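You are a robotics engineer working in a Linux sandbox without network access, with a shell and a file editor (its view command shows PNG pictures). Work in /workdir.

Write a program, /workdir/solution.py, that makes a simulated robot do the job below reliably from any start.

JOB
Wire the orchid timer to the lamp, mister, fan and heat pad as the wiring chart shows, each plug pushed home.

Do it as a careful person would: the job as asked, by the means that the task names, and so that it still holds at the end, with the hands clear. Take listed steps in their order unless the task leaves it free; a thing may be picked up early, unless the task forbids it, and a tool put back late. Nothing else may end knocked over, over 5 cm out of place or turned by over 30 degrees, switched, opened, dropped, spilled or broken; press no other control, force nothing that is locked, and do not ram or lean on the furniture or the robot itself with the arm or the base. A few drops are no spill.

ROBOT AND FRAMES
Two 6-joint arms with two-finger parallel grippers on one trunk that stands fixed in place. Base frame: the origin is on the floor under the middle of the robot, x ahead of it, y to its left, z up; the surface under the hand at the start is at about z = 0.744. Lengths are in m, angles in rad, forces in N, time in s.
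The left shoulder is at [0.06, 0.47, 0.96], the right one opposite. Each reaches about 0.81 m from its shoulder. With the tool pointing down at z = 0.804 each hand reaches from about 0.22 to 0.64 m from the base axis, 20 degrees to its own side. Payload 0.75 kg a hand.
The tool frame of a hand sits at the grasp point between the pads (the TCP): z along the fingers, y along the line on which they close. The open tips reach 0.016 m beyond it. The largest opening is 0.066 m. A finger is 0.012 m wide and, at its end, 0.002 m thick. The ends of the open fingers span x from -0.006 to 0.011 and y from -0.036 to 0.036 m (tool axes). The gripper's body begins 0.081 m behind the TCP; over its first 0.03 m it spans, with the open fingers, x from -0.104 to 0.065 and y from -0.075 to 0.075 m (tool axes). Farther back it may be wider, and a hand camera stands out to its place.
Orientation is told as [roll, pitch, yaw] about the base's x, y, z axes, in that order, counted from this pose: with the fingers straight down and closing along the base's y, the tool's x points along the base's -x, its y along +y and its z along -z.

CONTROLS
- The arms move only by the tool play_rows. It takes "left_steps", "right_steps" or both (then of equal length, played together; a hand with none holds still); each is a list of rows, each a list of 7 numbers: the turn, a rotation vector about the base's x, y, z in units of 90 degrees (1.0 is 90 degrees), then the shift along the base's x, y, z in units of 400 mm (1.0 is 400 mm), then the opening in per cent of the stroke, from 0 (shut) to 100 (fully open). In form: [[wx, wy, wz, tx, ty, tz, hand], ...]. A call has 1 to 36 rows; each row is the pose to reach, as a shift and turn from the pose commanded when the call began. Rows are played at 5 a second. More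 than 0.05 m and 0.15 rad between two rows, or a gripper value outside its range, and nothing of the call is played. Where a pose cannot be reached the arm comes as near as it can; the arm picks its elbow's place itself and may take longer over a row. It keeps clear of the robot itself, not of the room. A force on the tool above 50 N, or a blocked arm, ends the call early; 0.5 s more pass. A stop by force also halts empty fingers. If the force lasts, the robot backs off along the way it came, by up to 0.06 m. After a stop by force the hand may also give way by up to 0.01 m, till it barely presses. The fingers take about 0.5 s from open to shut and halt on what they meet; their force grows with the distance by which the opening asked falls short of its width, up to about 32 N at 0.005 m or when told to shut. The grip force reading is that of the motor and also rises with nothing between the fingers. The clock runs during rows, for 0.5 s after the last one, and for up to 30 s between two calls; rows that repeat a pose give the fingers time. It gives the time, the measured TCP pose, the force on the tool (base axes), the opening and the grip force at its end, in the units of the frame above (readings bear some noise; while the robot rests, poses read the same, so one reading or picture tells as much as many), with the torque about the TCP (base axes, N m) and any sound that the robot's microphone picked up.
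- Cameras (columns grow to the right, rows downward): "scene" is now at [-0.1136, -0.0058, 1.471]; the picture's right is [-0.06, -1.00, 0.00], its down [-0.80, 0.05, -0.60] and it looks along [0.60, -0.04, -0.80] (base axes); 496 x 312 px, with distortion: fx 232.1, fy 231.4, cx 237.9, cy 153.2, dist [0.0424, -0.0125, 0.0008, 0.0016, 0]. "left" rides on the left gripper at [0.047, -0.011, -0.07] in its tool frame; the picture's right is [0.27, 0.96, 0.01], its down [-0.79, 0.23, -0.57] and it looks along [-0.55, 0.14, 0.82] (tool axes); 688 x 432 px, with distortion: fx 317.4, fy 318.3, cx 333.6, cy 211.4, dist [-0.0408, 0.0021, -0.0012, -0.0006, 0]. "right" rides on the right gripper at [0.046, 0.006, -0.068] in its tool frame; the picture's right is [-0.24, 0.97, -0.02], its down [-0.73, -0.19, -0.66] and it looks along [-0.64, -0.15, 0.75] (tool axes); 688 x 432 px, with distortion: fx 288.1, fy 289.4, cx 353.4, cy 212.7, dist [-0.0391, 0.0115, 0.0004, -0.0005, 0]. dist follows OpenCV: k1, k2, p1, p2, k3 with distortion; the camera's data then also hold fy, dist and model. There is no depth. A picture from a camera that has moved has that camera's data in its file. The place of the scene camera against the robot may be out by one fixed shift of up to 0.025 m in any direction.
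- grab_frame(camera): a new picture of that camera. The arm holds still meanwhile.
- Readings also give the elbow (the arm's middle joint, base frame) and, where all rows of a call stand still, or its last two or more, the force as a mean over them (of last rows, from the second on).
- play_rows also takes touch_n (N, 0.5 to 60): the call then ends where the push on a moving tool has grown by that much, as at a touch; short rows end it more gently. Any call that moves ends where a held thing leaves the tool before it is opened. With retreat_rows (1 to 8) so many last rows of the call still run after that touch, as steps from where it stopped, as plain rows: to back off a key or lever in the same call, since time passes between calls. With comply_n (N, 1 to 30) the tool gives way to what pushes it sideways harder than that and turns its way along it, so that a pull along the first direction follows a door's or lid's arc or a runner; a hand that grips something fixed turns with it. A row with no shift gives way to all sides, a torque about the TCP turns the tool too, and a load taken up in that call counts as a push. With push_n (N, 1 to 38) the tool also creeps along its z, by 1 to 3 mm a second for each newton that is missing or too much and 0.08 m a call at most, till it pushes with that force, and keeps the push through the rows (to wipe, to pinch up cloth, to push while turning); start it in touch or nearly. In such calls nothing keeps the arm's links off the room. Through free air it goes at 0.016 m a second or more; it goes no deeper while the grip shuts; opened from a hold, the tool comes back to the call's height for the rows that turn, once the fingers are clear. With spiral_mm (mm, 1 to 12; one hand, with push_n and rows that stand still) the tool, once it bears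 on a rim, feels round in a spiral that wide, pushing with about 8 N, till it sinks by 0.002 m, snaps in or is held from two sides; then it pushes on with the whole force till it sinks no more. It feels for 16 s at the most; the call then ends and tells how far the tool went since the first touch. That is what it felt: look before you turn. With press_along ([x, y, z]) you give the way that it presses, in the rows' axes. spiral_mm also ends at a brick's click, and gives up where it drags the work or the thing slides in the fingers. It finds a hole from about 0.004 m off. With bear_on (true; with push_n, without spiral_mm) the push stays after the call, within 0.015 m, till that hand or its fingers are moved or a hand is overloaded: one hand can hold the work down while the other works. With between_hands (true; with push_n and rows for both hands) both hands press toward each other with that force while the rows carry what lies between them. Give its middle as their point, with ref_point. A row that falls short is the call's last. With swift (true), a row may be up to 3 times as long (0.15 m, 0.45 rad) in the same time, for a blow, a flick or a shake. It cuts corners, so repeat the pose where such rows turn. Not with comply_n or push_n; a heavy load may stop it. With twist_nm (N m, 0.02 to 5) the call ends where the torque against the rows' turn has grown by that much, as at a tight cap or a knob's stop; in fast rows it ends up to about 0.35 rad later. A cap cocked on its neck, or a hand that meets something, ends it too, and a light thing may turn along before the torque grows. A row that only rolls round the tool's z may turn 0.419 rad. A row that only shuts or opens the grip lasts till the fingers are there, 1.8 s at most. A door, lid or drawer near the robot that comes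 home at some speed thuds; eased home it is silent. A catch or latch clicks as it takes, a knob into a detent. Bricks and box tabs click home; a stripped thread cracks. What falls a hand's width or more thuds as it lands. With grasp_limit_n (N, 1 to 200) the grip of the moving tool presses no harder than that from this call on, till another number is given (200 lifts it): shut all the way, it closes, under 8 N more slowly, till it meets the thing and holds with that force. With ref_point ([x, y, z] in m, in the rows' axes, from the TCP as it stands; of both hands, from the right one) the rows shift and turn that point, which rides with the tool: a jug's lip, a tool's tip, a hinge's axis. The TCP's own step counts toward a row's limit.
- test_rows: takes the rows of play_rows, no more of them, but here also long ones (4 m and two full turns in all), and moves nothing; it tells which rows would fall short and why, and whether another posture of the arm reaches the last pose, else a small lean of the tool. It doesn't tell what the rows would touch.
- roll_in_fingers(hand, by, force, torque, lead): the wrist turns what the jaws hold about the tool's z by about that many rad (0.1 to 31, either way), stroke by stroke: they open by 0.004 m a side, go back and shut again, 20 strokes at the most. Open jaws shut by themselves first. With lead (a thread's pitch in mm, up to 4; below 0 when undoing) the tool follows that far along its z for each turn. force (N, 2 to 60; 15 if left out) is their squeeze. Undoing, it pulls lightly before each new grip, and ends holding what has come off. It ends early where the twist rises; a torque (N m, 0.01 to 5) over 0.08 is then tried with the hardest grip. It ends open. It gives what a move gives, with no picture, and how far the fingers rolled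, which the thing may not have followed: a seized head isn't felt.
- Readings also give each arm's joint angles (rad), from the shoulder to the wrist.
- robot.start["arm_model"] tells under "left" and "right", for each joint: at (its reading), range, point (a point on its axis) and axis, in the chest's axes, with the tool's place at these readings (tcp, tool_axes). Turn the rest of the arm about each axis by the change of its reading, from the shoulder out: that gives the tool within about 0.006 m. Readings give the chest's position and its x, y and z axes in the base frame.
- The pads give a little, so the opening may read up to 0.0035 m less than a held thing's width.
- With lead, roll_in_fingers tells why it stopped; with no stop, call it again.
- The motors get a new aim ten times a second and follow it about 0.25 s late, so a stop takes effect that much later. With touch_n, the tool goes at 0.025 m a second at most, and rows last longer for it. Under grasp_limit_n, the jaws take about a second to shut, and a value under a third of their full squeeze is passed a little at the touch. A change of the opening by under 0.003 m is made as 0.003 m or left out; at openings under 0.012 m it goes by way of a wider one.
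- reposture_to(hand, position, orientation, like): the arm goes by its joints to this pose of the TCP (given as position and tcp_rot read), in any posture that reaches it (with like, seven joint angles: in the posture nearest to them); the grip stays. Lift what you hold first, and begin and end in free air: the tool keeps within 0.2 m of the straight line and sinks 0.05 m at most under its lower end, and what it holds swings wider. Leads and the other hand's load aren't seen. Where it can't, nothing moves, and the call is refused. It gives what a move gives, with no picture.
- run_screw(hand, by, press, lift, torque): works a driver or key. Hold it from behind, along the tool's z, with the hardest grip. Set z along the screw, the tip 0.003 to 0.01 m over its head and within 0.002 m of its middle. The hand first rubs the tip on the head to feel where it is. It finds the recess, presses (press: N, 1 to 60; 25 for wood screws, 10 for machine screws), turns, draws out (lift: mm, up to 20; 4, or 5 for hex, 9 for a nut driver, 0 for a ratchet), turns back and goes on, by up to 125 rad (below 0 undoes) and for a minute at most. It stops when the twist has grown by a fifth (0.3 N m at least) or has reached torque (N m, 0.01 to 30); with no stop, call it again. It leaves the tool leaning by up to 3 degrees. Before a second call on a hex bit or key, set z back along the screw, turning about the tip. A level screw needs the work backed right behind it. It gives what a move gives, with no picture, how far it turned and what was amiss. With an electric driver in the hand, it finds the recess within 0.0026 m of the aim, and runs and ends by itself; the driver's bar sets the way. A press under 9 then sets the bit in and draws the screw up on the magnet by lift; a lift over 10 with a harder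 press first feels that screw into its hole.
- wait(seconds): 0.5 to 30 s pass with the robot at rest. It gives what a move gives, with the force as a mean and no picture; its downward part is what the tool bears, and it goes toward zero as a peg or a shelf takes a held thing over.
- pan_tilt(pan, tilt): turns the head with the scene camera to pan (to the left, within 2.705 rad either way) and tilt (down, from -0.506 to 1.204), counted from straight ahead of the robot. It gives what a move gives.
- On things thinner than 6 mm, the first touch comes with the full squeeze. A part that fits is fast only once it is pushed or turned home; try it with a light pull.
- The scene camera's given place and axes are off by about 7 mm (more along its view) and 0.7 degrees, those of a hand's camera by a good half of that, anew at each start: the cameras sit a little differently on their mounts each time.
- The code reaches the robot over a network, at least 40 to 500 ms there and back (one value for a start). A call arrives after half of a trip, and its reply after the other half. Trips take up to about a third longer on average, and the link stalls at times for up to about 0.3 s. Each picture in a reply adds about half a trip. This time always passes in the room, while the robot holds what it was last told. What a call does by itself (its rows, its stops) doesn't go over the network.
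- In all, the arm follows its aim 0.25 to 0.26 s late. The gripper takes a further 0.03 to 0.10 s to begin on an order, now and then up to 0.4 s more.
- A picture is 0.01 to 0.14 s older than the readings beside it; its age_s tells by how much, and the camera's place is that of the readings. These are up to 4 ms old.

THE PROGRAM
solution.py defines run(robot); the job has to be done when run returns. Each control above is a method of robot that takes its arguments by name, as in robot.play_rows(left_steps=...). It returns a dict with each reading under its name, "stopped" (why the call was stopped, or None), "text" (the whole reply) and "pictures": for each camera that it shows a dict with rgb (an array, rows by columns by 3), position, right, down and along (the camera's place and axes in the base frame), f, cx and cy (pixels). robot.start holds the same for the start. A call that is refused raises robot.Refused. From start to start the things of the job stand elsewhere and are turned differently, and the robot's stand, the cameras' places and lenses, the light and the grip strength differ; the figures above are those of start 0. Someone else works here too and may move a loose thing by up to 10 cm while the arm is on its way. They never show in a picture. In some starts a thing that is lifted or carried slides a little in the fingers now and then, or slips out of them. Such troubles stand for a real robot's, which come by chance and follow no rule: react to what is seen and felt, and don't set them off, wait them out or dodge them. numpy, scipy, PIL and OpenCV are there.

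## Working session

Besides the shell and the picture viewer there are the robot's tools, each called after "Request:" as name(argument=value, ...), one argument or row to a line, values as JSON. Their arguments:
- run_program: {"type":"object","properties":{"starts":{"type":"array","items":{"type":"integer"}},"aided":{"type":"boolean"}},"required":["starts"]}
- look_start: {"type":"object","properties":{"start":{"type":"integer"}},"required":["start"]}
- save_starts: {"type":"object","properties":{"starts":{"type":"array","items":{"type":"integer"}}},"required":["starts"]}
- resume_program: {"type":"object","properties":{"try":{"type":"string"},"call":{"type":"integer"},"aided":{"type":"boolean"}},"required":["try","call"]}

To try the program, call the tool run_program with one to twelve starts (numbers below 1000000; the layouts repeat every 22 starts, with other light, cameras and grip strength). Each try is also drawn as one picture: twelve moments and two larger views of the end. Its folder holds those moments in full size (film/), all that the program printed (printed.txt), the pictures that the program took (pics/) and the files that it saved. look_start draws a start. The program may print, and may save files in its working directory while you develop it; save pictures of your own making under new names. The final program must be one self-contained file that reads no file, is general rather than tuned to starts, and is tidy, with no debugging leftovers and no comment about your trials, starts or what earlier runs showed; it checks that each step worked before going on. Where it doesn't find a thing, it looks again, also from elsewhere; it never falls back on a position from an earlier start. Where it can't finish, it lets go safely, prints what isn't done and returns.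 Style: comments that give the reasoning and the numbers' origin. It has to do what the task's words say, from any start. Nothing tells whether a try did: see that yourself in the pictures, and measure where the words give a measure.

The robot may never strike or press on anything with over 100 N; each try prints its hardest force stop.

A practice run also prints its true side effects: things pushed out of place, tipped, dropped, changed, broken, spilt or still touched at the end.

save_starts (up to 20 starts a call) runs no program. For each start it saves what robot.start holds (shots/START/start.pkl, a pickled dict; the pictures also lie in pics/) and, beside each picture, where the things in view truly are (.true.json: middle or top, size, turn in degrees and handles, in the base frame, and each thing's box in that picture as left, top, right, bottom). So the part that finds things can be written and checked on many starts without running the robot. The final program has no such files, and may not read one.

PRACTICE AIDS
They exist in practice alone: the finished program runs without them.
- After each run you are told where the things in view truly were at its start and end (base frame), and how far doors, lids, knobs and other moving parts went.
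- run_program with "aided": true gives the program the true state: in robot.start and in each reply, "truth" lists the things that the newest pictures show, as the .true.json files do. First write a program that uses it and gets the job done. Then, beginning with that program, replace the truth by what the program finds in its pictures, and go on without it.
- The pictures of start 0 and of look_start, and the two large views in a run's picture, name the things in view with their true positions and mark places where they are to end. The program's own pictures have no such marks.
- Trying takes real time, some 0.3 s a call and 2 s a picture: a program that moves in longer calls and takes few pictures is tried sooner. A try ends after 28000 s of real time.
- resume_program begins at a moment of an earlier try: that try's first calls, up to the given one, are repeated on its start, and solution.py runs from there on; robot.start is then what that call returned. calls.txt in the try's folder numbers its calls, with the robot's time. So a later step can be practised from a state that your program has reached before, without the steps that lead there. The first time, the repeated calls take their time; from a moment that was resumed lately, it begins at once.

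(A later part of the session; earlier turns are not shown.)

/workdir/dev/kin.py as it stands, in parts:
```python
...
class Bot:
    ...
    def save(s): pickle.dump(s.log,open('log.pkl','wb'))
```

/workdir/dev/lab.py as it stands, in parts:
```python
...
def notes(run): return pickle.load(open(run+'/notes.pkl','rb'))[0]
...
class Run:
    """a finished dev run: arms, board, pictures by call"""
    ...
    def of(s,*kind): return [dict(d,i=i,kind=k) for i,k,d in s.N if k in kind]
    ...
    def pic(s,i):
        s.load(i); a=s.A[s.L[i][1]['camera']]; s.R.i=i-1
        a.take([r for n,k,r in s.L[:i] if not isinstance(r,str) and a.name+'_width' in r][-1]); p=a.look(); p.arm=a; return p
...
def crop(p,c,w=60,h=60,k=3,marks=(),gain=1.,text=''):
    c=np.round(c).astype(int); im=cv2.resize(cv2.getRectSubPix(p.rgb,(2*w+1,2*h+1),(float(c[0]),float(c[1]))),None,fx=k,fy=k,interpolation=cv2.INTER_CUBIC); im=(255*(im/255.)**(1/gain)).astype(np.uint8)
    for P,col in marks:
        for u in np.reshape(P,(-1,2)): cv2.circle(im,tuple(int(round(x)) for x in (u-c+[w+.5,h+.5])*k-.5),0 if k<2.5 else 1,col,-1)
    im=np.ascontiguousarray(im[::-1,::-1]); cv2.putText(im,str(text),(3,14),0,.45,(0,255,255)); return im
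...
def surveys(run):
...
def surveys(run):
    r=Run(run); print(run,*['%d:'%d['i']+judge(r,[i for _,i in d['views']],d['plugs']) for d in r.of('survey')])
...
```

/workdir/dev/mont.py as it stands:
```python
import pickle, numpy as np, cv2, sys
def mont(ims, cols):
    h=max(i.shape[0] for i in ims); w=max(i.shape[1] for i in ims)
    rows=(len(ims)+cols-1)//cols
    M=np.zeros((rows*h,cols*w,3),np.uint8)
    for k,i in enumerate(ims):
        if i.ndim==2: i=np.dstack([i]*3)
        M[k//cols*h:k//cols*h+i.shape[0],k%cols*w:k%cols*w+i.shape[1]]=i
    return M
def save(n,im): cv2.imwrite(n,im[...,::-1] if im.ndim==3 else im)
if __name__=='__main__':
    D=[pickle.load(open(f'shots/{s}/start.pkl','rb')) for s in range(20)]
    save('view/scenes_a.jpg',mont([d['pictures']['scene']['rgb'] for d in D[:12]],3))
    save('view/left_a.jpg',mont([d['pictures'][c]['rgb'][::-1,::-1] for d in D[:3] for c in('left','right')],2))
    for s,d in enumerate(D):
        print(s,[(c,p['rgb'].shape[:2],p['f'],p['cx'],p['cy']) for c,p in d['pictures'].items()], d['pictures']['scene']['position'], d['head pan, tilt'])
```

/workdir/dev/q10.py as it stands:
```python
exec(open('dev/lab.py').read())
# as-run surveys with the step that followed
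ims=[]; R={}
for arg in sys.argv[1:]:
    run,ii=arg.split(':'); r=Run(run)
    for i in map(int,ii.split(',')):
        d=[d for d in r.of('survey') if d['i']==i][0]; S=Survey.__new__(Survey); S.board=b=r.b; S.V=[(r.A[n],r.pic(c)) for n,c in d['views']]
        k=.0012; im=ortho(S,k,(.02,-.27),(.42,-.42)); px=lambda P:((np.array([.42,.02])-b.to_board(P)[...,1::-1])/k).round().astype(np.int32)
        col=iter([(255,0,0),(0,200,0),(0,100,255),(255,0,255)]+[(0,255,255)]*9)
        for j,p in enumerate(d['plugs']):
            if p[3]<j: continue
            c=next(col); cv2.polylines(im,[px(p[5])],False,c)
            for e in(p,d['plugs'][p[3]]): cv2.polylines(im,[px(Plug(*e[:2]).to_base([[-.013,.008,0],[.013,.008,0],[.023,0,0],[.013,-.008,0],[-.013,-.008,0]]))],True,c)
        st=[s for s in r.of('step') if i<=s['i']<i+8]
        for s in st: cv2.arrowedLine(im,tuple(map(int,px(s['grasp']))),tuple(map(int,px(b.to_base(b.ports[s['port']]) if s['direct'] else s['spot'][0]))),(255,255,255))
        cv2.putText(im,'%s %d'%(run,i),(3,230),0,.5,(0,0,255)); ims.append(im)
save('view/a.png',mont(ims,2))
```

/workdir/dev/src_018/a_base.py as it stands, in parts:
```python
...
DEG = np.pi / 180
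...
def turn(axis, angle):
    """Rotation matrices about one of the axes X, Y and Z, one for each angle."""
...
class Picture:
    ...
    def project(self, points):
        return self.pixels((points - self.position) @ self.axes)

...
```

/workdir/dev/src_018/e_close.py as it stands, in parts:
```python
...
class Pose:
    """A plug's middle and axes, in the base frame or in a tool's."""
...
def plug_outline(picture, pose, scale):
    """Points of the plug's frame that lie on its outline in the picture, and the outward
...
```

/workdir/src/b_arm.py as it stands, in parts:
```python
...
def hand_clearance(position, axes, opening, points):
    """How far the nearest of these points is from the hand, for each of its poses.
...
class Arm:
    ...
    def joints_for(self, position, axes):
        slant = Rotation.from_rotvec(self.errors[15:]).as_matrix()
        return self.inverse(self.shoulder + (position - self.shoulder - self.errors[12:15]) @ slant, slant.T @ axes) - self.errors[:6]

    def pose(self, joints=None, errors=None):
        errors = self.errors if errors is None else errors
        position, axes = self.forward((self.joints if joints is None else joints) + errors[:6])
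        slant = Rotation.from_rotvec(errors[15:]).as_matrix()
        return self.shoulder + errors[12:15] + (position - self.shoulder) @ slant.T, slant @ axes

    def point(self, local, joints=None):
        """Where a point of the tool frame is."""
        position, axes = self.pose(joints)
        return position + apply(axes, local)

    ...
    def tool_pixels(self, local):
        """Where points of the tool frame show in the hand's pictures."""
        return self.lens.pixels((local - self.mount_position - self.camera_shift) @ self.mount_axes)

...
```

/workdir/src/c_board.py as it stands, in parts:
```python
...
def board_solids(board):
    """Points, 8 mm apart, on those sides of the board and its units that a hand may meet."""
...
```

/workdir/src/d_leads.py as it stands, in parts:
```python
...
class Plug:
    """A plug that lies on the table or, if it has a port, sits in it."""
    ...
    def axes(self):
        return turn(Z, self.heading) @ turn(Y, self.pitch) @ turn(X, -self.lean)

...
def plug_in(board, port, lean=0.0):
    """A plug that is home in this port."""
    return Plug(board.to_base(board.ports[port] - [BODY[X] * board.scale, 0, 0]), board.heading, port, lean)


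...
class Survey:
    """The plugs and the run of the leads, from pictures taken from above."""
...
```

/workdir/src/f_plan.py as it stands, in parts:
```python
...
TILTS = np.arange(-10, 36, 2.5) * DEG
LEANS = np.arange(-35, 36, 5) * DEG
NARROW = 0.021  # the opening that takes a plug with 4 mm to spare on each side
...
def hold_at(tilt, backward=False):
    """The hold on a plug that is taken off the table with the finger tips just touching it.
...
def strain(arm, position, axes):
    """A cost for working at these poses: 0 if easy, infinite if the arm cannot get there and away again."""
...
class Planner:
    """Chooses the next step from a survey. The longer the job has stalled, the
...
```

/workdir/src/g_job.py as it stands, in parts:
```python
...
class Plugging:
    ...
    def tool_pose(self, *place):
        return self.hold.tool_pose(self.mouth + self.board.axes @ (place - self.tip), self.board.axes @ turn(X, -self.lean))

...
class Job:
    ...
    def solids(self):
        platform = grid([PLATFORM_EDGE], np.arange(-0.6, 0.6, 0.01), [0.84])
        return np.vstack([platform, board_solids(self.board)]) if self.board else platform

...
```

Request:
run_program(
  starts=[21,5,3,1,2,4,7,11],
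  aided=true,
)

```text
start 21: the program ran to its end; ended at 904 s after 421 calls; force stops 0; side effects: none; picture: runs/019_start21/film.png
truly, at the start (base frame, m): black lead middle [0.262, 0.227, 0.738]; barrel plug middle [0.386, 0.187, 0.743], turned 67.0 degrees; barrel plug middle [0.288, 0.1, 0.743], turned 11.0 degrees; black lead middle [0.311, 0.075, 0.74]; barrel plug middle [0.419, 0.159, 0.743], turned 101.0 degrees; barrel plug middle [0.424, -0.028, 0.743], turned 70.0 degrees; black lead middle [0.417, -0.01, 0.738]; barrel plug middle [0.512, 0.034, 0.743], turned 44.0 degrees; barrel plug middle [0.528, -0.096, 0.743], turned 43.0 degrees; black lead middle [0.419, -0.379, 0.738]; barrel plug middle [0.411, -0.238, 0.743], turned 163.0 degrees; barrel plug middle [0.522, -0.315, 0.743], turned 159.0 degrees; perch middle [0.34, 0.496, 0.754], turned -71.0 degrees; perch middle [0.323, 0.545, 0.754], turned -71.0 degrees; ant moat middle [0.433, 0.543, 0.744], turned 107.0 degrees; perch block middle [0.327, 0.574, 0.745], turned -71.0 degrees
truly, at the end (base frame, m): black lead middle [0.409, 0.199, 0.757]; barrel plug middle [0.476, 0.36, 0.771], turned 97.0 degrees; barrel plug middle [0.511, 0.062, 0.771], turned 97.0 degrees; black lead middle [0.393, 0.193, 0.752]; barrel plug middle [0.491, 0.226, 0.771], turned 96.0 degrees; barrel plug middle [0.506, 0.102, 0.771], turned 94.0 degrees; black lead middle [0.42, -0.109, 0.75]; barrel plug middle [0.52, -0.016, 0.771], turned 97.0 degrees; barrel plug middle [0.534, -0.141, 0.771], turned 96.0 degrees; black lead middle [0.447, -0.137, 0.757]; barrel plug middle [0.515, 0.023, 0.771], turned 97.0 degrees; barrel plug middle [0.55, -0.275, 0.771], turned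 96.0 degrees; perch middle [0.34, 0.496, 0.754], turned -71.0 degrees; perch middle [0.323, 0.545, 0.754], turned -71.0 degrees; perch middle [0.305, 0.594, 0.754], turned -71.0 degrees; perch block middle [0.327, 0.574, 0.745], turned -71.0 degrees
53 r drag; 77 l 1; 114 l 2; 150 l drag; 177 l 0; 221 l 3; 257 r 6; 294 r 5; 328 r 7; 365 r 4; All eight plugs are home, as the chart shows.

start 5: the program ran to its end; ended at 792 s after 411 calls; force stops 0; side effects: none; picture: runs/019_start5/film.png
truly, at the start (base frame, m): black lead middle [0.365, 0.346, 0.75]; barrel plug middle [0.463, 0.441, 0.754], turned 123.0 degrees; barrel plug middle [0.489, 0.285, 0.754], turned 78.0 degrees; black lead middle [0.372, 0.19, 0.75]; barrel plug middle [0.502, 0.166, 0.754], turned 69.0 degrees; barrel plug middle [0.458, 0.146, 0.754], turned 100.0 degrees; black lead middle [0.365, -0.048, 0.75]; barrel plug middle [0.465, 0.024, 0.754], turned 107.0 degrees; barrel plug middle [0.488, -0.052, 0.754], turned 107.0 degrees; black lead middle [0.322, -0.148, 0.751]; barrel plug middle [0.396, -0.029, 0.754], turned 136.0 degrees; barrel plug middle [0.454, -0.185, 0.754], turned 85.0 degrees; perch middle [0.315, 0.485, 0.768], turned -105.0 degrees; perch middle [0.33, 0.542, 0.768], turned -105.0 degrees; perch block middle [0.352, 0.567, 0.758], turned -105.0 degrees; perch middle [0.345, 0.599, 0.768], turned -105.0 degrees
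truly, at the end (base frame, m): black lead middle [0.417, 0.281, 0.764]; barrel plug middle [0.488, 0.44, 0.783], turned 96.0 degrees; barrel plug middle [0.516, 0.141, 0.782], turned 96.0 degrees; black lead middle [0.393, 0.235, 0.763]; barrel plug middle [0.501, 0.305, 0.783], turned 96.0 degrees; barrel plug middle [0.513, 0.181, 0.782], turned 95.0 degrees; black lead middle [0.451, -0.056, 0.764]; barrel plug middle [0.52, 0.101, 0.783], turned 96.0 degrees; barrel plug middle [0.549, -0.197, 0.783], turned 95.0 degrees; black lead middle [0.417, -0.015, 0.766]; barrel plug middle [0.524, 0.061, 0.783], turned 95.0 degrees; barrel plug middle [0.536, -0.063, 0.783], turned 95.0 degrees; perch middle [0.315, 0.485, 0.768], turned -105.0 degrees; perch middle [0.33, 0.542, 0.768], turned -105.0 degrees; perch middle [0.345, 0.599, 0.768], turned -105.0 degrees; perch block middle [0.352, 0.567, 0.758], turned -105.0 degrees
53 l drag; 74 r 7; 108 l 1; 142 l 2; 180 l 0; 223 l 3; 257 r 4; Looking again: a plug sat too badly in the fingers to reach its port.
283 r 4; 323 r 6; 360 r 5; All eight plugs are home, as the chart shows.

start 3: the program ran to its end; ended at 2257 s after 1059 calls; force stops 0; side effects: none; picture: runs/019_start3/film.png
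truly, at the start (base frame, m): black lead middle [0.35, 0.408, 0.74]; barrel plug middle [0.37, 0.556, 0.745], turned 162.0 degrees; barrel plug middle [0.447, 0.453, 0.745], turned 162.0 degrees; black lead middle [0.312, 0.197, 0.74]; barrel plug middle [0.399, 0.279, 0.745], turned 107.0 degrees; barrel plug middle [0.436, 0.203, 0.745], turned 135.0 degrees; black lead middle [0.304, 0.051, 0.74]; barrel plug middle [0.425, 0.076, 0.745], turned 93.0 degrees; barrel plug middle [0.415, 0.043, 0.745], turned 96.0 degrees; black lead middle [0.421, -0.155, 0.74]; barrel plug middle [0.54, -0.115, 0.745], turned 92.0 degrees; barrel plug middle [0.534, -0.218, 0.745], turned 71.0 degrees; perch middle [0.221, 0.531, 0.757], turned -102.0 degrees; ant moat middle [0.405, 0.572, 0.747], turned 111.0 degrees; perch middle [0.233, 0.584, 0.757], turned -102.0 degrees; perch block middle [0.252, 0.608, 0.748], turned -102.0 degrees
truly, at the end (base frame, m): black lead middle [0.397, 0.311, 0.76]; barrel plug middle [0.448, 0.477, 0.773], turned 104.0 degrees; barrel plug middle [0.515, 0.184, 0.773], turned 103.0 degrees; black lead middle [0.38, 0.264, 0.753]; barrel plug middle [0.477, 0.345, 0.773], turned 103.0 degrees; barrel plug middle [0.506, 0.223, 0.773], turned 103.0 degrees; black lead middle [0.435, 0.021, 0.755]; barrel plug middle [0.533, 0.107, 0.773], turned 104.0 degrees; barrel plug middle [0.56, -0.015, 0.773], turned 103.0 degrees; black lead middle [0.455, -0.182, 0.747]; barrel plug middle [0.489, -0.092, 0.745], turned 94.0 degrees; barrel plug middle [0.591, -0.147, 0.773], turned 103.0 degrees; perch middle [0.221, 0.531, 0.757], turned -102.0 degrees; perch middle [0.233, 0.584, 0.757], turned -102.0 degrees; perch block middle [0.252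, 0.608, 0.748], turned -102.0 degrees; perch middle [0.245, 0.637, 0.757], turned -102.0 degrees
65 l drag; 98 l 2; 141 l 1; 185 l 3; 228 l 0; 268 r 6; 306 l 5; 343 r shift; 368 r shift; 393 r 7; 432 r shift; 457 r shift; 482 r shift; 510 r shift; 535 r shift; 562 r shift; 587 r shift; 618 r shift; 645 r shift; 672 r shift; 697 r shift; 720 r shift; 745 r drag; 769 r drag; 796 r shift; 824 r shift; 851 r drag; 877 r shift; 899 r drag; 924 r drag; 946 r drag; 968 r drag; 995 r drag; 1019 r shift; 1047 r shift; Not finished: over a dozen steps in a row got no further. Still without a plug that is home: timer 3.

start 1: the program ran to its end; ended at 1350 s after 659 calls; force stops 0; side effects: none; picture: runs/019_start1/film.png
truly, at the start (base frame, m): black lead middle [0.308, 0.165, 0.74]; barrel plug middle [0.379, 0.254, 0.742], turned 124.0 degrees; barrel plug middle [0.436, 0.185, 0.742], turned 99.0 degrees; black lead middle [0.36, 0.115, 0.741]; barrel plug middle [0.448, 0.222, 0.742], turned 124.0 degrees; barrel plug middle [0.483, 0.092, 0.742], turned 104.0 degrees; black lead middle [0.315, -0.094, 0.738]; barrel plug middle [0.397, -0.022, 0.742], turned 124.0 degrees; barrel plug middle [0.437, -0.059, 0.742], turned 118.0 degrees; black lead middle [0.409, -0.131, 0.741]; barrel plug middle [0.528, -0.199, 0.742], turned 49.0 degrees; barrel plug middle [0.449, -0.227, 0.742], turned 53.0 degrees; perch middle [0.377, 0.424, 0.754], turned -71.0 degrees; perch middle [0.36, 0.474, 0.754], turned -71.0 degrees
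truly, at the end (base frame, m): black lead middle [0.427, 0.184, 0.752]; barrel plug middle [0.482, 0.334, 0.769], turned 99.0 degrees; barrel plug middle [0.518, 0.036, 0.769], turned 94.0 degrees; black lead middle [0.41, 0.15, 0.761]; barrel plug middle [0.497, 0.2, 0.77], turned 99.0 degrees; barrel plug middle [0.514, 0.072, 0.769], turned 97.0 degrees; black lead middle [0.426, -0.12, 0.751]; barrel plug middle [0.528, -0.038, 0.77], turned 98.0 degrees; barrel plug middle [0.546, -0.166, 0.769], turned 98.0 degrees; black lead middle [0.46, -0.161, 0.756]; barrel plug middle [0.524, -0.002, 0.77], turned 98.0 degrees; barrel plug middle [0.565, -0.299, 0.769], turned 96.0 degrees; perch middle [0.36, 0.474, 0.754], turned -71.0 degrees; perch middle [0.343, 0.524, 0.754], turned -71.0 degrees; perch middle [0.377, 0.424, 0.754], turned -71.0 degrees; perch middle [0.326, 0.574, 0.754], turned -71.0 degrees
56 r 4; 91 r 6; 124 r 7; 160 r 5; 191 l 2; 227 l 3; 262 l shift; 288 l shift; 311 r drag; Looking again: the right arm was stopped: stopped in row 4 (right hand): the force on the tool changed by as much as was asked; the commanded pose now lies on the row's line, as far along as the tool got.
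336 l drag; Looking again: the left arm was stopped: stopped in row 9 (left hand): the force on the tool changed by as much as was asked; the commanded pose now lies on the row's line, as far along as the tool got.
364 l drag; Looking again: the left arm was stopped: stopped in row 4 (left hand): the held thing left the tool; the commanded pose is now the measured one.
387 l drag; Looking again: the left arm was stopped: stopped in row 2 (left hand): the force on the tool changed by as much as was asked; the commanded pose now lies on the row's line, as far along as the tool got.
414 l drag; 438 l drag; Looking again: the fingers did not close on the cable alone.
457 l drag; Looking again: the left arm was stopped: stopped in row 1 (left hand): the force on the tool changed by as much as was asked; the commanded pose now lies on the row's line, as far along as the tool got.
481 l drag; 505 l 0; Looking again: no plug that is still to go in was found within reach.
Looking again: no plug that is still to go in was found within reach.
570 l 1; 607 l 2; All eight plugs are home, as the chart shows.

start 2: the program ran to its end; ended at 1191 s after 535 calls; force stops 0; side effects: none; picture: runs/019_start2/film.png
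truly, at the start (base frame, m): black lead middle [0.311, 0.118, 0.736]; barrel plug middle [0.266, 0.235, 0.74], turned -179.0 degrees; barrel plug middle [0.394, 0.226, 0.74], turned 152.0 degrees; black lead middle [0.29, -0.064, 0.737]; barrel plug middle [0.365, 0.0, 0.74], turned 97.0 degrees; barrel plug middle [0.435, -0.125, 0.74], turned 69.0 degrees; black lead middle [0.339, -0.078, 0.736]; barrel plug middle [0.462, -0.085, 0.74], turned 68.0 degrees; barrel plug middle [0.432, -0.159, 0.74], turned 68.0 degrees; black lead middle [0.373, -0.188, 0.736]; barrel plug middle [0.508, -0.206, 0.74], turned 69.0 degrees; barrel plug middle [0.45, -0.263, 0.74], turned 62.0 degrees; perch middle [0.286, 0.378, 0.752], turned -101.0 degrees; perch middle [0.296, 0.431, 0.752], turned -101.0 degrees; ant moat middle [0.416, 0.417, 0.743], turned 68.0 degrees; perch block middle [0.315, 0.454, 0.743], turned -101.0 degrees
truly, at the end (base frame, m): black lead middle [0.412, 0.055, 0.754]; barrel plug middle [0.48, 0.168, 0.768], turned -82.0 degrees; barrel plug middle [0.495, 0.042, 0.768], turned 96.0 degrees; black lead middle [0.415, 0.137, 0.751]; barrel plug middle [0.465, 0.301, 0.768], turned 98.0 degrees; barrel plug middle [0.5, 0.003, 0.768], turned 97.0 degrees; black lead middle [0.405, -0.152, 0.748]; barrel plug middle [0.509, -0.073, 0.768], turned 98.0 degrees; barrel plug middle [0.525, -0.199, 0.768], turned 97.0 degrees; black lead middle [0.438, -0.195, 0.755]; barrel plug middle [0.504, -0.035, 0.768], turned 98.0 degrees; barrel plug middle [0.543, -0.333, 0.768], turned 97.0 degrees; perch middle [0.296, 0.431, 0.752], turned -101.0 degrees; perch middle [0.306, 0.483, 0.752], turned -101.0 degrees; perch middle [0.286, 0.378, 0.752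], turned -101.0 degrees; perch block middle [0.315, 0.454, 0.743], turned -101.0 degrees
53 l 1; 87 l 2; 121 r 3; Looking again: no plug that is still to go in was found within reach.
Looking again: no plug that is still to go in was found within reach.
172 l pull; Looking again: no plug that is still to go in was found within reach.
229 l 0; Looking again: a plug was not where it had been seen.
247 l shift; 274 l 0; 320 l drag; Looking again: the fingers did not close on the cable alone.
342 l 1; 376 r 4; 412 r 6; 448 r 5; 482 r 7; All eight plugs are home, as the chart shows.

start 4: the program ran to its end; ended at 739 s after 422 calls; force stops 0; side effects: none; picture: runs/019_start4/film.png
truly, at the start (base frame, m): black lead middle [0.391, 0.191, 0.733]; barrel plug middle [0.514, 0.166, 0.736], turned 58.0 degrees; barrel plug middle [0.473, 0.111, 0.736], turned 68.0 degrees; black lead middle [0.32, -0.034, 0.734]; barrel plug middle [0.389, 0.068, 0.736], turned 121.0 degrees; barrel plug middle [0.46, -0.047, 0.736], turned 99.0 degrees; black lead middle [0.361, -0.03, 0.733]; barrel plug middle [0.486, 0.024, 0.736], turned 95.0 degrees; barrel plug middle [0.449, -0.141, 0.736], turned 53.0 degrees; black lead middle [0.28, -0.367, 0.733]; barrel plug middle [0.326, -0.257, 0.736], turned 157.0 degrees; barrel plug middle [0.405, -0.334, 0.736], turned 125.0 degrees; perch middle [0.365, 0.363, 0.751], turned -112.0 degrees; perch middle [0.386, 0.418, 0.751], turned -112.0 degrees
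truly, at the end (base frame, m): black lead middle [0.416, 0.038, 0.748]; barrel plug middle [0.537, 0.085, 0.764], turned 82.0 degrees; barrel plug middle [0.518, -0.043, 0.764], turned 81.0 degrees; black lead middle [0.463, 0.06, 0.756]; barrel plug middle [0.56, 0.218, 0.765], turned 83.0 degrees; barrel plug middle [0.513, -0.08, 0.765], turned 82.0 degrees; black lead middle [0.416, -0.152, 0.748]; barrel plug middle [0.502, -0.152, 0.765], turned 80.0 degrees; barrel plug middle [0.483, -0.28, 0.764], turned 80.0 degrees; black lead middle [0.401, -0.252, 0.747]; barrel plug middle [0.506, -0.117, 0.764], turned 83.0 degrees; barrel plug middle [0.465, -0.414, 0.765], turned 80.0 degrees; perch middle [0.386, 0.418, 0.751], turned -112.0 degrees; perch middle [0.365, 0.363, 0.751], turned -112.0 degrees; perch middle [0.408, 0.472, 0.751], turned -112.0 degrees; perch block middle [0.411, 0.439, 0.741], turned -112.0 degrees
58 r 6; 98 r 7; 138 r 4; 181 r 5; 231 l 2; 277 l 1; 315 r 3; 362 l 0; All eight plugs are home, as the chart shows.

start 7: the program ran to its end; ended at 697 s after 354 calls; force stops 0; side effects: none; picture: runs/019_start7/film.png
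truly, at the start (base frame, m): black lead middle [0.288, 0.262, 0.746]; barrel plug middle [0.423, 0.281, 0.75], turned 79.0 degrees; barrel plug middle [0.378, 0.198, 0.75], turned 85.0 degrees; black lead middle [0.279, 0.08, 0.746]; barrel plug middle [0.398, 0.087, 0.75], turned 84.0 degrees; barrel plug middle [0.391, 0.056, 0.75], turned 91.0 degrees; black lead middle [0.322, -0.155, 0.746]; barrel plug middle [0.456, -0.124, 0.75], turned 90.0 degrees; barrel plug middle [0.412, -0.224, 0.75], turned 64.0 degrees; black lead middle [0.278, -0.325, 0.746]; barrel plug middle [0.387, -0.278, 0.75], turned 111.0 degrees; barrel plug middle [0.396, -0.345, 0.75], turned 96.0 degrees; perch middle [0.404, 0.397, 0.763], turned -63.0 degrees; ant moat middle [0.521, 0.364, 0.752], turned 110.0 degrees; perch middle [0.379, 0.446, 0.763], turned -63.0 degrees; perch block middle [0.379, 0.477, 0.754], turned -63.0 degrees
truly, at the end (base frame, m): black lead middle [0.404, 0.127, 0.767]; barrel plug middle [0.485, 0.282, 0.778], turned 93.0 degrees; barrel plug middle [0.493, -0.019, 0.778], turned 91.0 degrees; black lead middle [0.378, 0.075, 0.759]; barrel plug middle [0.487, 0.147, 0.778], turned 93.0 degrees; barrel plug middle [0.493, 0.018, 0.778], turned 92.0 degrees; black lead middle [0.388, -0.167, 0.758]; barrel plug middle [0.497, -0.094, 0.778], turned 93.0 degrees; barrel plug middle [0.502, -0.222, 0.778], turned 92.0 degrees; black lead middle [0.418, -0.21, 0.766]; barrel plug middle [0.496, -0.056, 0.778], turned 92.0 degrees; barrel plug middle [0.51, -0.357, 0.778], turned 92.0 degrees; perch middle [0.354, 0.495, 0.763], turned -63.0 degrees; perch middle [0.329, 0.544, 0.763], turned -63.0 degrees; perch middle [0.379, 0.446, 0.763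], turned -63.0 degrees; nectar bottle middle [0.456, 0.538, 0.827], turned 99.0 degrees
54 r 5; 89 r 6; 123 r 7; 157 r 4; 196 l 2; 231 l 1; 269 l 3; 303 l 0; All eight plugs are home, as the chart shows.

start 11: the program ran to its end; ended at 773 s after 412 calls; force stops 0; side effects: none; picture: runs/019_start11/film.png
truly, at the start (base frame, m): black lead middle [0.286, 0.277, 0.741]; barrel plug middle [0.42, 0.297, 0.745], turned 75.0 degrees; barrel plug middle [0.365, 0.174, 0.745], turned 63.0 degrees; black lead middle [0.336, 0.086, 0.741]; barrel plug middle [0.457, 0.154, 0.745], turned 106.0 degrees; barrel plug middle [0.44, 0.056, 0.745], turned 107.0 degrees; black lead middle [0.258, -0.034, 0.741]; barrel plug middle [0.371, -0.007, 0.745], turned 81.0 degrees; barrel plug middle [0.374, -0.083, 0.745], turned 89.0 degrees; black lead middle [0.346, -0.311, 0.741]; barrel plug middle [0.338, -0.184, 0.745], turned -172.0 degrees; barrel plug middle [0.454, -0.239, 0.745], turned 141.0 degrees; perch middle [0.281, 0.468, 0.756], turned -128.0 degrees
truly, at the end (base frame, m): black lead middle [0.438, 0.184, 0.755]; barrel plug middle [0.523, 0.336, 0.773], turned 91.0 degrees; barrel plug middle [0.521, 0.035, 0.773], turned 89.0 degrees; black lead middle [0.407, 0.137, 0.755]; barrel plug middle [0.52, 0.201, 0.773], turned 90.0 degrees; barrel plug middle [0.52, 0.072, 0.773], turned 90.0 degrees; black lead middle [0.409, -0.098, 0.755]; barrel plug middle [0.521, -0.04, 0.773], turned 90.0 degrees; barrel plug middle [0.521, -0.169, 0.773], turned 90.0 degrees; black lead middle [0.439, -0.153, 0.754]; barrel plug middle [0.521, -0.003, 0.773], turned 91.0 degrees; barrel plug middle [0.524, -0.304, 0.773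], turned 90.0 degrees; perch middle [0.281, 0.468, 0.756], turned -128.0 degrees; perch middle [0.313, 0.509, 0.756], turned -128.0 degrees; perch middle [0.345, 0.55, 0.756], turned -128.0 degrees; perch block middle [0.339, 0.521, 0.748], turned -128.0 degrees
60 l 2; 97 l 3; 139 l 1; 176 l 0; 219 r 4; 259 r 7; 300 r 5; 334 r drag; 363 r 6; All eight plugs are home, as the chart shows.
```

```bash
cd /workdir && cp -r src dev/src_019 && python3 - <<'E'
exec(open('dev/lab.py').read())
for s in (3,1,2,11,21): print(s,end=' '); surveys('019s%d'%s)
E
cat >> dev/lab.py <<'E'
def asrun(r,i,clutter=True):
    d=[d for d in r.of('survey') if d['i']<=i][-1]; S=Survey(r.b,[(r.A[n],r.pic(c)) for n,c in d['views']]); S.plugs=[Plug(*p[:3],p[7]) for p in d['plugs']]
    for q,p in zip(S.plugs,d['plugs']): q.mate,q.certainty,q.cable,q.doubt,q.sight=S.plugs[p[3]],p[4],p[5],p[6],p[8]
    return S,Planner(S,r.arms,board_solids(r.b),r.wiring,0)
E
python3 - <<'E'
exec(open('dev/lab.py').read())
r=Run('019s3'); S,P=asrun(r,432); print(r.b.values)
np.set_printoptions(precision=1)
for a in r.arms:
    pos,ax=hold_at(TILTS[:,None]).tool_pose(plug_in(r.b,4).centre,r.b.axes@turn(X,-LEANS)); J=a.joints_for(pos,ax)
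    print(a.name,a.errors[:6]/DEG); print(strain(a,pos,ax)[8::2,3:-3]); print(J[8::2,7]*10)
sol=np.vstack([p for n,p in P.solids.items() if n!=4]); print(TILTS[8::2]/DEG,LEANS[3:-3]/DEG); print(hand_clearance(pos,ax,NARROW,sol)[8::2,3:-3]*1e3)
E
```

```text
3 019s3 65:62,63,62,55 96:47,47,63,41 139:60,47,48,42 183:30,48,48,40 226:30,49,46,42 265:30,30,47,42 304:30,30,61,46 340:30,30,30,47 365:30,30,30,48 390:30,30,30,64 429:30,30,30,61 454:30,30,30,61 479:30,30,30,59 507:30,30,30,61 532:30,30,30,51 559:30,30,30,61 584:30,30,30,60 615:30,30,30,46 642:30,30,30,59 669:30,30,30,45 694:30,30,30,61 717:30,30,30,46 742:30,30,30,60 766:30,30,30,60 793:30,30,30,61 821:30,30,30,44 848:30,30,30,46 874:30,30,30,62 899:30,30,30,42 921:30,30,30,60 946:30,30,30,59 968:30,30,30,54 992:30,30,30,47 1016:30,30,30,57 1044:30,30,30,39
1 019s1 53:49,63,49,61 88:48,42,42,47 121:28,28,46,48 157:30,47,41,41 189:30,30,46,46 224:30,30,48,46 258:30,30,5,5 285:30,30,2,2 311:30,30,2,3 336:30,30,5OFF7,3 364:30,30,10,0OFF7 387:30,30,21,11 412:30,30,14,11 438:30,30,14,15 457:30,30,14,15 481:30,30,15,15 503:30,30,17,6,0OFF107 538:30,30,30,25,0WRONGOFF37 550:30,30,30,25,0WRONGOFF37 567:30,30,30,25 604:30,30,30,25 658:30,30,30,30
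2 019s2 51:2,63,61,2 84:38,48,4,4 119:30,4,39,4 152:2,8,30,24 161:1WRONG,1OFF35,30,24,0WRONGOFF120 170:16WRONG,15WRONG,39,24 212:27OFF8,45,43,34WRONGOFF114,0WRONGOFF68 226:4WRONGOFF62,27,36,30 244:44,53,47,36 271:14WRONGOFF37,43,30,30 320:30,48,45,0WRONGOFF54 339:30,14,48,46 374:30,14,47,46 410:30,14,49,46 446:30,14,63,48 479:30,30,14,38 534:30,30,30,14
11 019s11 57:62,62,64,52 94:59,47,38,48 136:16,16,47,38 173:30,47,46,36 216:30,30,47,37 257:30,30,63,36 298:30,30,30,56 334:30,30,30,59 360:30,30,30,26 411:30,30,30,30
21 019s21 53:62,62,66,57 75:48,47,51,61 111:64,47,61,46 150:30,47,47,46 175:30,47,48,61 219:30,48,48,46 255:30,30,48,47 292:30,30,60,48 325:30,30,30,47 363:30,30,30,58 420:30,30,30,30
[0.5299 0.1749 0.7742 0.235  1.0385 0.0005]
left [ 0.6 -0.   0.2 -3.   1.2 -0.8]
[[inf inf 0.2 0.  0.  0.  0.  0.  0. ]
 [inf 0.3 0.  0.  0.  0.  0.  0.  0.1]
 [0.5 0.  0.  0.  0.  0.  0.  0.  0.9]
 [0.  0.  0.  0.  0.  0.  0.  0.3 1.9]
 [0.  0.  0.  0.  0.  0.  0.  0.5 2.2]
 [0.  0.  0.  0.  0.  0.  0.  0.4 1.6]]
[[ 6.4  8.6 11.5 -1.  10.   9.8]
 [ 6.7  8.3 12.3 -2.   9.1 10.7]
 [ 7.   8.  13.  -3.2  8.4 11.8]
 [ 7.3  7.8 13.6 -4.5  7.8 13. ]
 [ 7.5  7.7 14.1 -6.   7.4 14.5]
 [ 7.8  7.7 14.6 -7.6  7.2 16.1]]
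right [-0.9 -0.1 -0.3  4.3 -0.1  1.8]
[[inf inf inf inf inf inf inf inf inf]
 [inf inf inf inf inf inf inf inf inf]
 [inf inf inf inf inf inf inf inf inf]
 [inf inf inf inf inf inf inf inf inf]
 [inf inf inf inf inf inf inf inf inf]
 [inf inf inf inf inf inf inf inf inf]]
[[ 9.8 13.5  2.1 -2.  14.7  7. ]
 [10.  13.5  2.1 -2.6 14.1  7.3]
 [10.1 13.6  2.1 -3.3 13.4  7.6]
 [10.3 13.7  2.1 -4.  12.8  7.9]
 [10.5 13.8  2.1 -4.7 12.1  8.4]
 [10.6 13.9  2.1 -5.6 11.5  8.9]]
[10. 15. 20. 25. 30. 35.] [-20. -15. -10.  -5.   0.   5.  10.  15.  20.]
[[ 2.6  3.5  3.9  4.5  5.   4.5  3.9  3.5  2.6]
 [ 3.4  5.5  7.4  7.7  7.9  7.7  7.4  5.5  3.4]
 [ 2.9  5.2  7.3  9.2 10.1  9.2  7.3  5.2  2.9]
 [ 2.6  4.8  6.9  8.7  9.4  8.7  6.9  4.8  2.6]
 [ 2.3  4.   5.7  7.5  8.8  7.5  5.7  4.   2.3]
 [ 0.7  2.8  4.8  6.6  8.2  6.6  4.8  2.8  0.7]]
```

```bash
cd /workdir && python3 dev/q10.py 019s1:189,224,258,285,311,364 019s2:51,84,119,152,161,170
```

```text
(no output)
```

View /workdir/view/a.png

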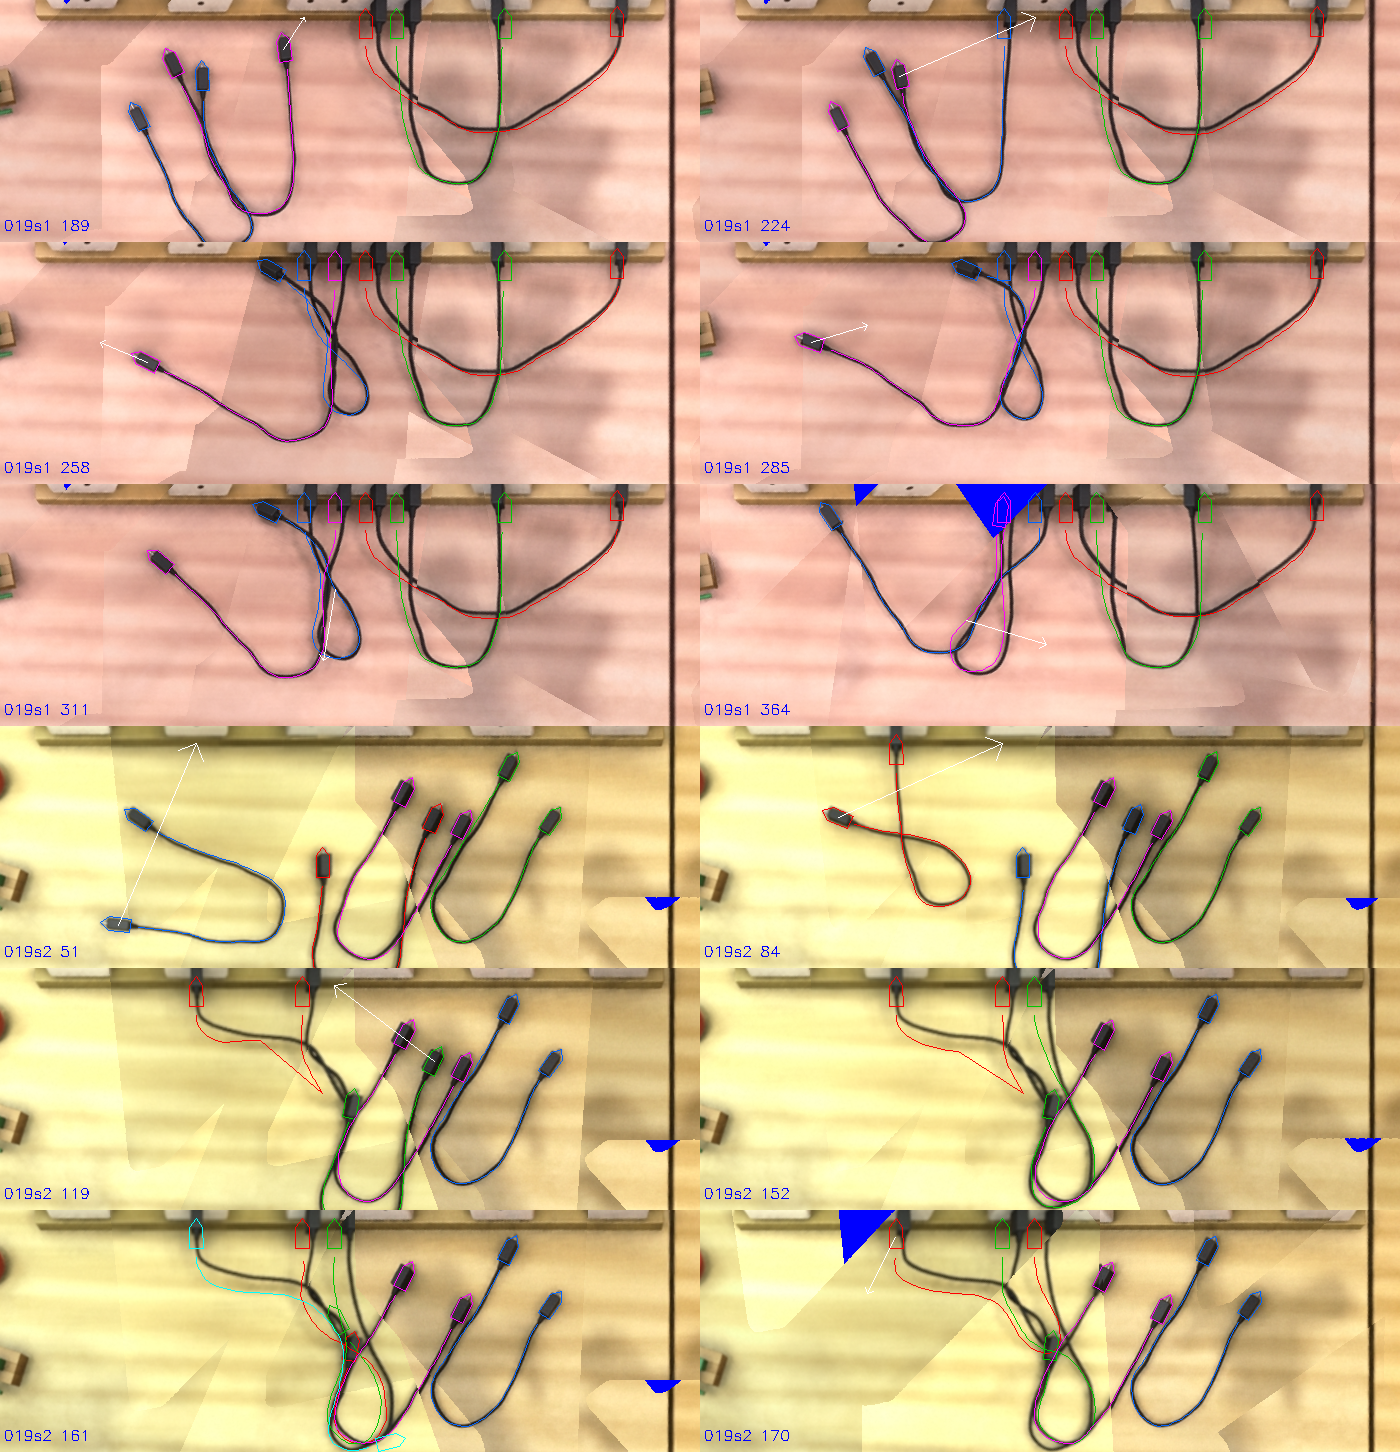

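```bash
cd /workdir && cat > dev/q11.py <<'E'
exec(open('dev/lab.py').read())
# drags: pinch pictures and forces
ims=[]
for run in sys.argv[1:]:
    r=Run(run)
    for d in r.of('pinch')[:9]:
        a=r.A[d['arm']]; p=r.pic(d['call']); ims.append(crop(p,a.tool_pixels(np.array([0,0,.012])),110,70,.9,text='%s %d %.1f'%(run[3:],d['i'],d['width']*1e3)))
        t=[]
        for i in range(d['i']-2,d['i']+6):
            n,k,x=r.L[i]
            if n=='play_rows' and (i<d['i'] or 'touch_n' in k): t.append('%s%s'%((np.array(x[a.name+'_ft_force'])).round().astype(int),'STOP' if x['stopped'] else ''))
        print(run,d['i'],*t[1:])
save('view/a.png',mont(ims,7))
E
python3 dev/q11.py 019s1 019s2 019s21 019s5 019s11
```

```text
019s1 319 [-1 -1  5] [10 13 -6] [ 2 -2 -2]STOP
019s1 345 [-11  12  14] [ 2 -3 -7] [-4  5  0]STOP
019s1 370 [-6  4 12] [ 2 -4 -1]STOP
019s1 394 [-5  8 10] [ 0  2 -1]STOP [-2  6 -3]STOP
019s1 422 [-9  6 14] [ 0  0 -6] [ 7 -5 -4] [-4  4  2]
019s1 444 [-4  4 11]
019s1 463 [-6  6  9] [ 0  2 -2]STOP [-5  8 -2]STOP
019s1 486 [-4  6  9] [ 2 -2 -5] [-1  0  2] [-5 12  6]
019s2 326 [-8 11  6]
019s21 59 [-4 -5  2] [ 0 -1 -5] [ 7  8 -6] [-1 -1  3]
019s21 156 [-11  12   9] [ 10 -12  -4] [  6 -11  -5] [-6  9  4]
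019s5 58 [-8  2 12] [ 8 -5 -4] [-5  5  2] [ 1 -1  6]
019s11 342 [-5 -6 15] [ 0  1 -6] [ 4  8 -4] [-1 -1  5]
```

View /workdir/view/a.png

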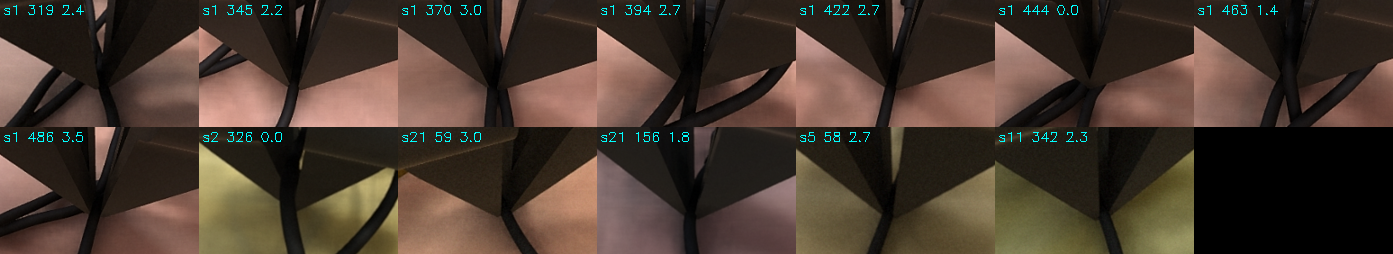

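```bash
cd /workdir && cat > /tmp/x.py <<'E'
exec(open('dev/lab.py').read())
H=[(f,i,d) for f in sorted(glob.glob('runs/01[89]_start*')) for i,k,d in notes(f) if k=='home']
print(len(H),np.sort([d['share'] for f,i,d in H])[:30].round(2)); print(np.sort([d['gap']*1e3 for f,i,d in H if d['share']>.45])[[0,1,2,-5,-4,-3,-2,-1]].round(1))
ims=[]; R={}
for f,i,d in sorted(H,key=lambda h:h[2]['share'])[:8]:
    r=R.setdefault(f,None) or Run(f); R[f]=r; p=r.pic(d['call']); pose=Pose(d['centre'],d['axes'])
    ims.append(crop(p,p.project(pose.centre),85,70,1,[(p.project(pose.point(plug_outline(p,pose,r.b.scale)[0])),(255,0,0))],text='%s %d p%d %.2f'%(f[6:8]+f[14:],i,d['port'],d['share'])))
save('view/a.png',mont(ims,8))
E
python3 /tmp/x.py
```

```text
264 [0.09 0.1  0.1  0.1  0.1  0.1  0.1  0.11 0.11 0.11 0.11 0.11 0.11 0.12 0.12 0.12 0.12 0.12 0.12 0.12 0.12 0.12 0.12 0.12 0.12 0.12 0.12 0.12 0.12 0.12]
[-1.6 -1.5 -1.3  1.6  1.6  1.8  1.8  2.2]
```

View /workdir/view/a.png

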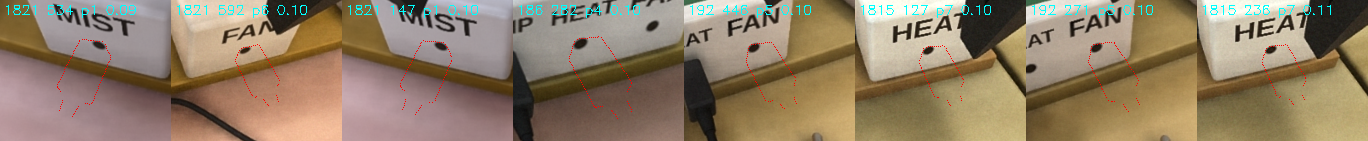

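```bash
cd /workdir && cat > /tmp/x.py <<'E'
exec(open('dev/lab.py').read())
H=[(f,i,d) for f in sorted(glob.glob('runs/01[89]_start*')) for i,k,d in notes(f) if k=='home']
print(np.histogram([d['share'] for f,i,d in H],np.arange(0,1.01,.1))[0])
ims=[]; R={}
for f,i,d in sorted([h for h in H if .33<h[2]['share']<.75],key=lambda h:h[2]['share'])[:16]:
    r=R.setdefault(f,None) or Run(f); R[f]=r; p=r.pic(d['call']); pose=Pose(d['centre'],d['axes'])
    ims.append(crop(p,p.project(pose.centre),85,70,1,[(p.project(pose.point(plug_outline(p,pose,r.b.scale)[0])),(255,0,0))],text='%s %d p%d %.2f'%(f[6:8]+f[14:],i,d['port'],d['share'])))
save('view/a.png',mont(ims,8))
F=[d['share'] for f in sorted(glob.glob('runs/01[89]_start*')) for i,k,d in notes(f) if k=='fit']; print('fit',np.histogram(F,np.arange(0,1.01,.1))[0])
F=[d['share'] for f in sorted(glob.glob('runs/01[89]_start*')) for i,k,d in notes(f) if k=='check']; print('check',np.histogram(F,np.arange(0,1.01,.1))[0])
C=np.array([np.r_[(d['centre']-d['before'][0])@d['axes']*1e3,Rotation.from_matrix(d['before'][1].T@d['axes']).as_rotvec()[1]/DEG] for f in sorted(glob.glob('runs/01[89]_start*')) for i,k,d in notes(f) if k=='check']); print(len(C),C[(abs(C)>[2,2,2,8]).any(1)].round(1).tolist())
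E
python3 /tmp/x.py
```

```text
[  3 112  21   0   0   0   1   0   3 124]
fit [  0   0   1   0   2   3   3   5  54 363]
check [ 0  0  0  0  0  0  1  8 25 82]
116 [[3.1, 0.2, -1.4, -1.8], [1.9, 0.0, -2.7, 10.0], [-0.5, -0.1, -1.0, -12.5], [2.8, 0.2, -0.5, -1.6], [3.4, 0.1, 0.8, 1.5], [2.8, 0.2, -0.5, -1.5]]
```

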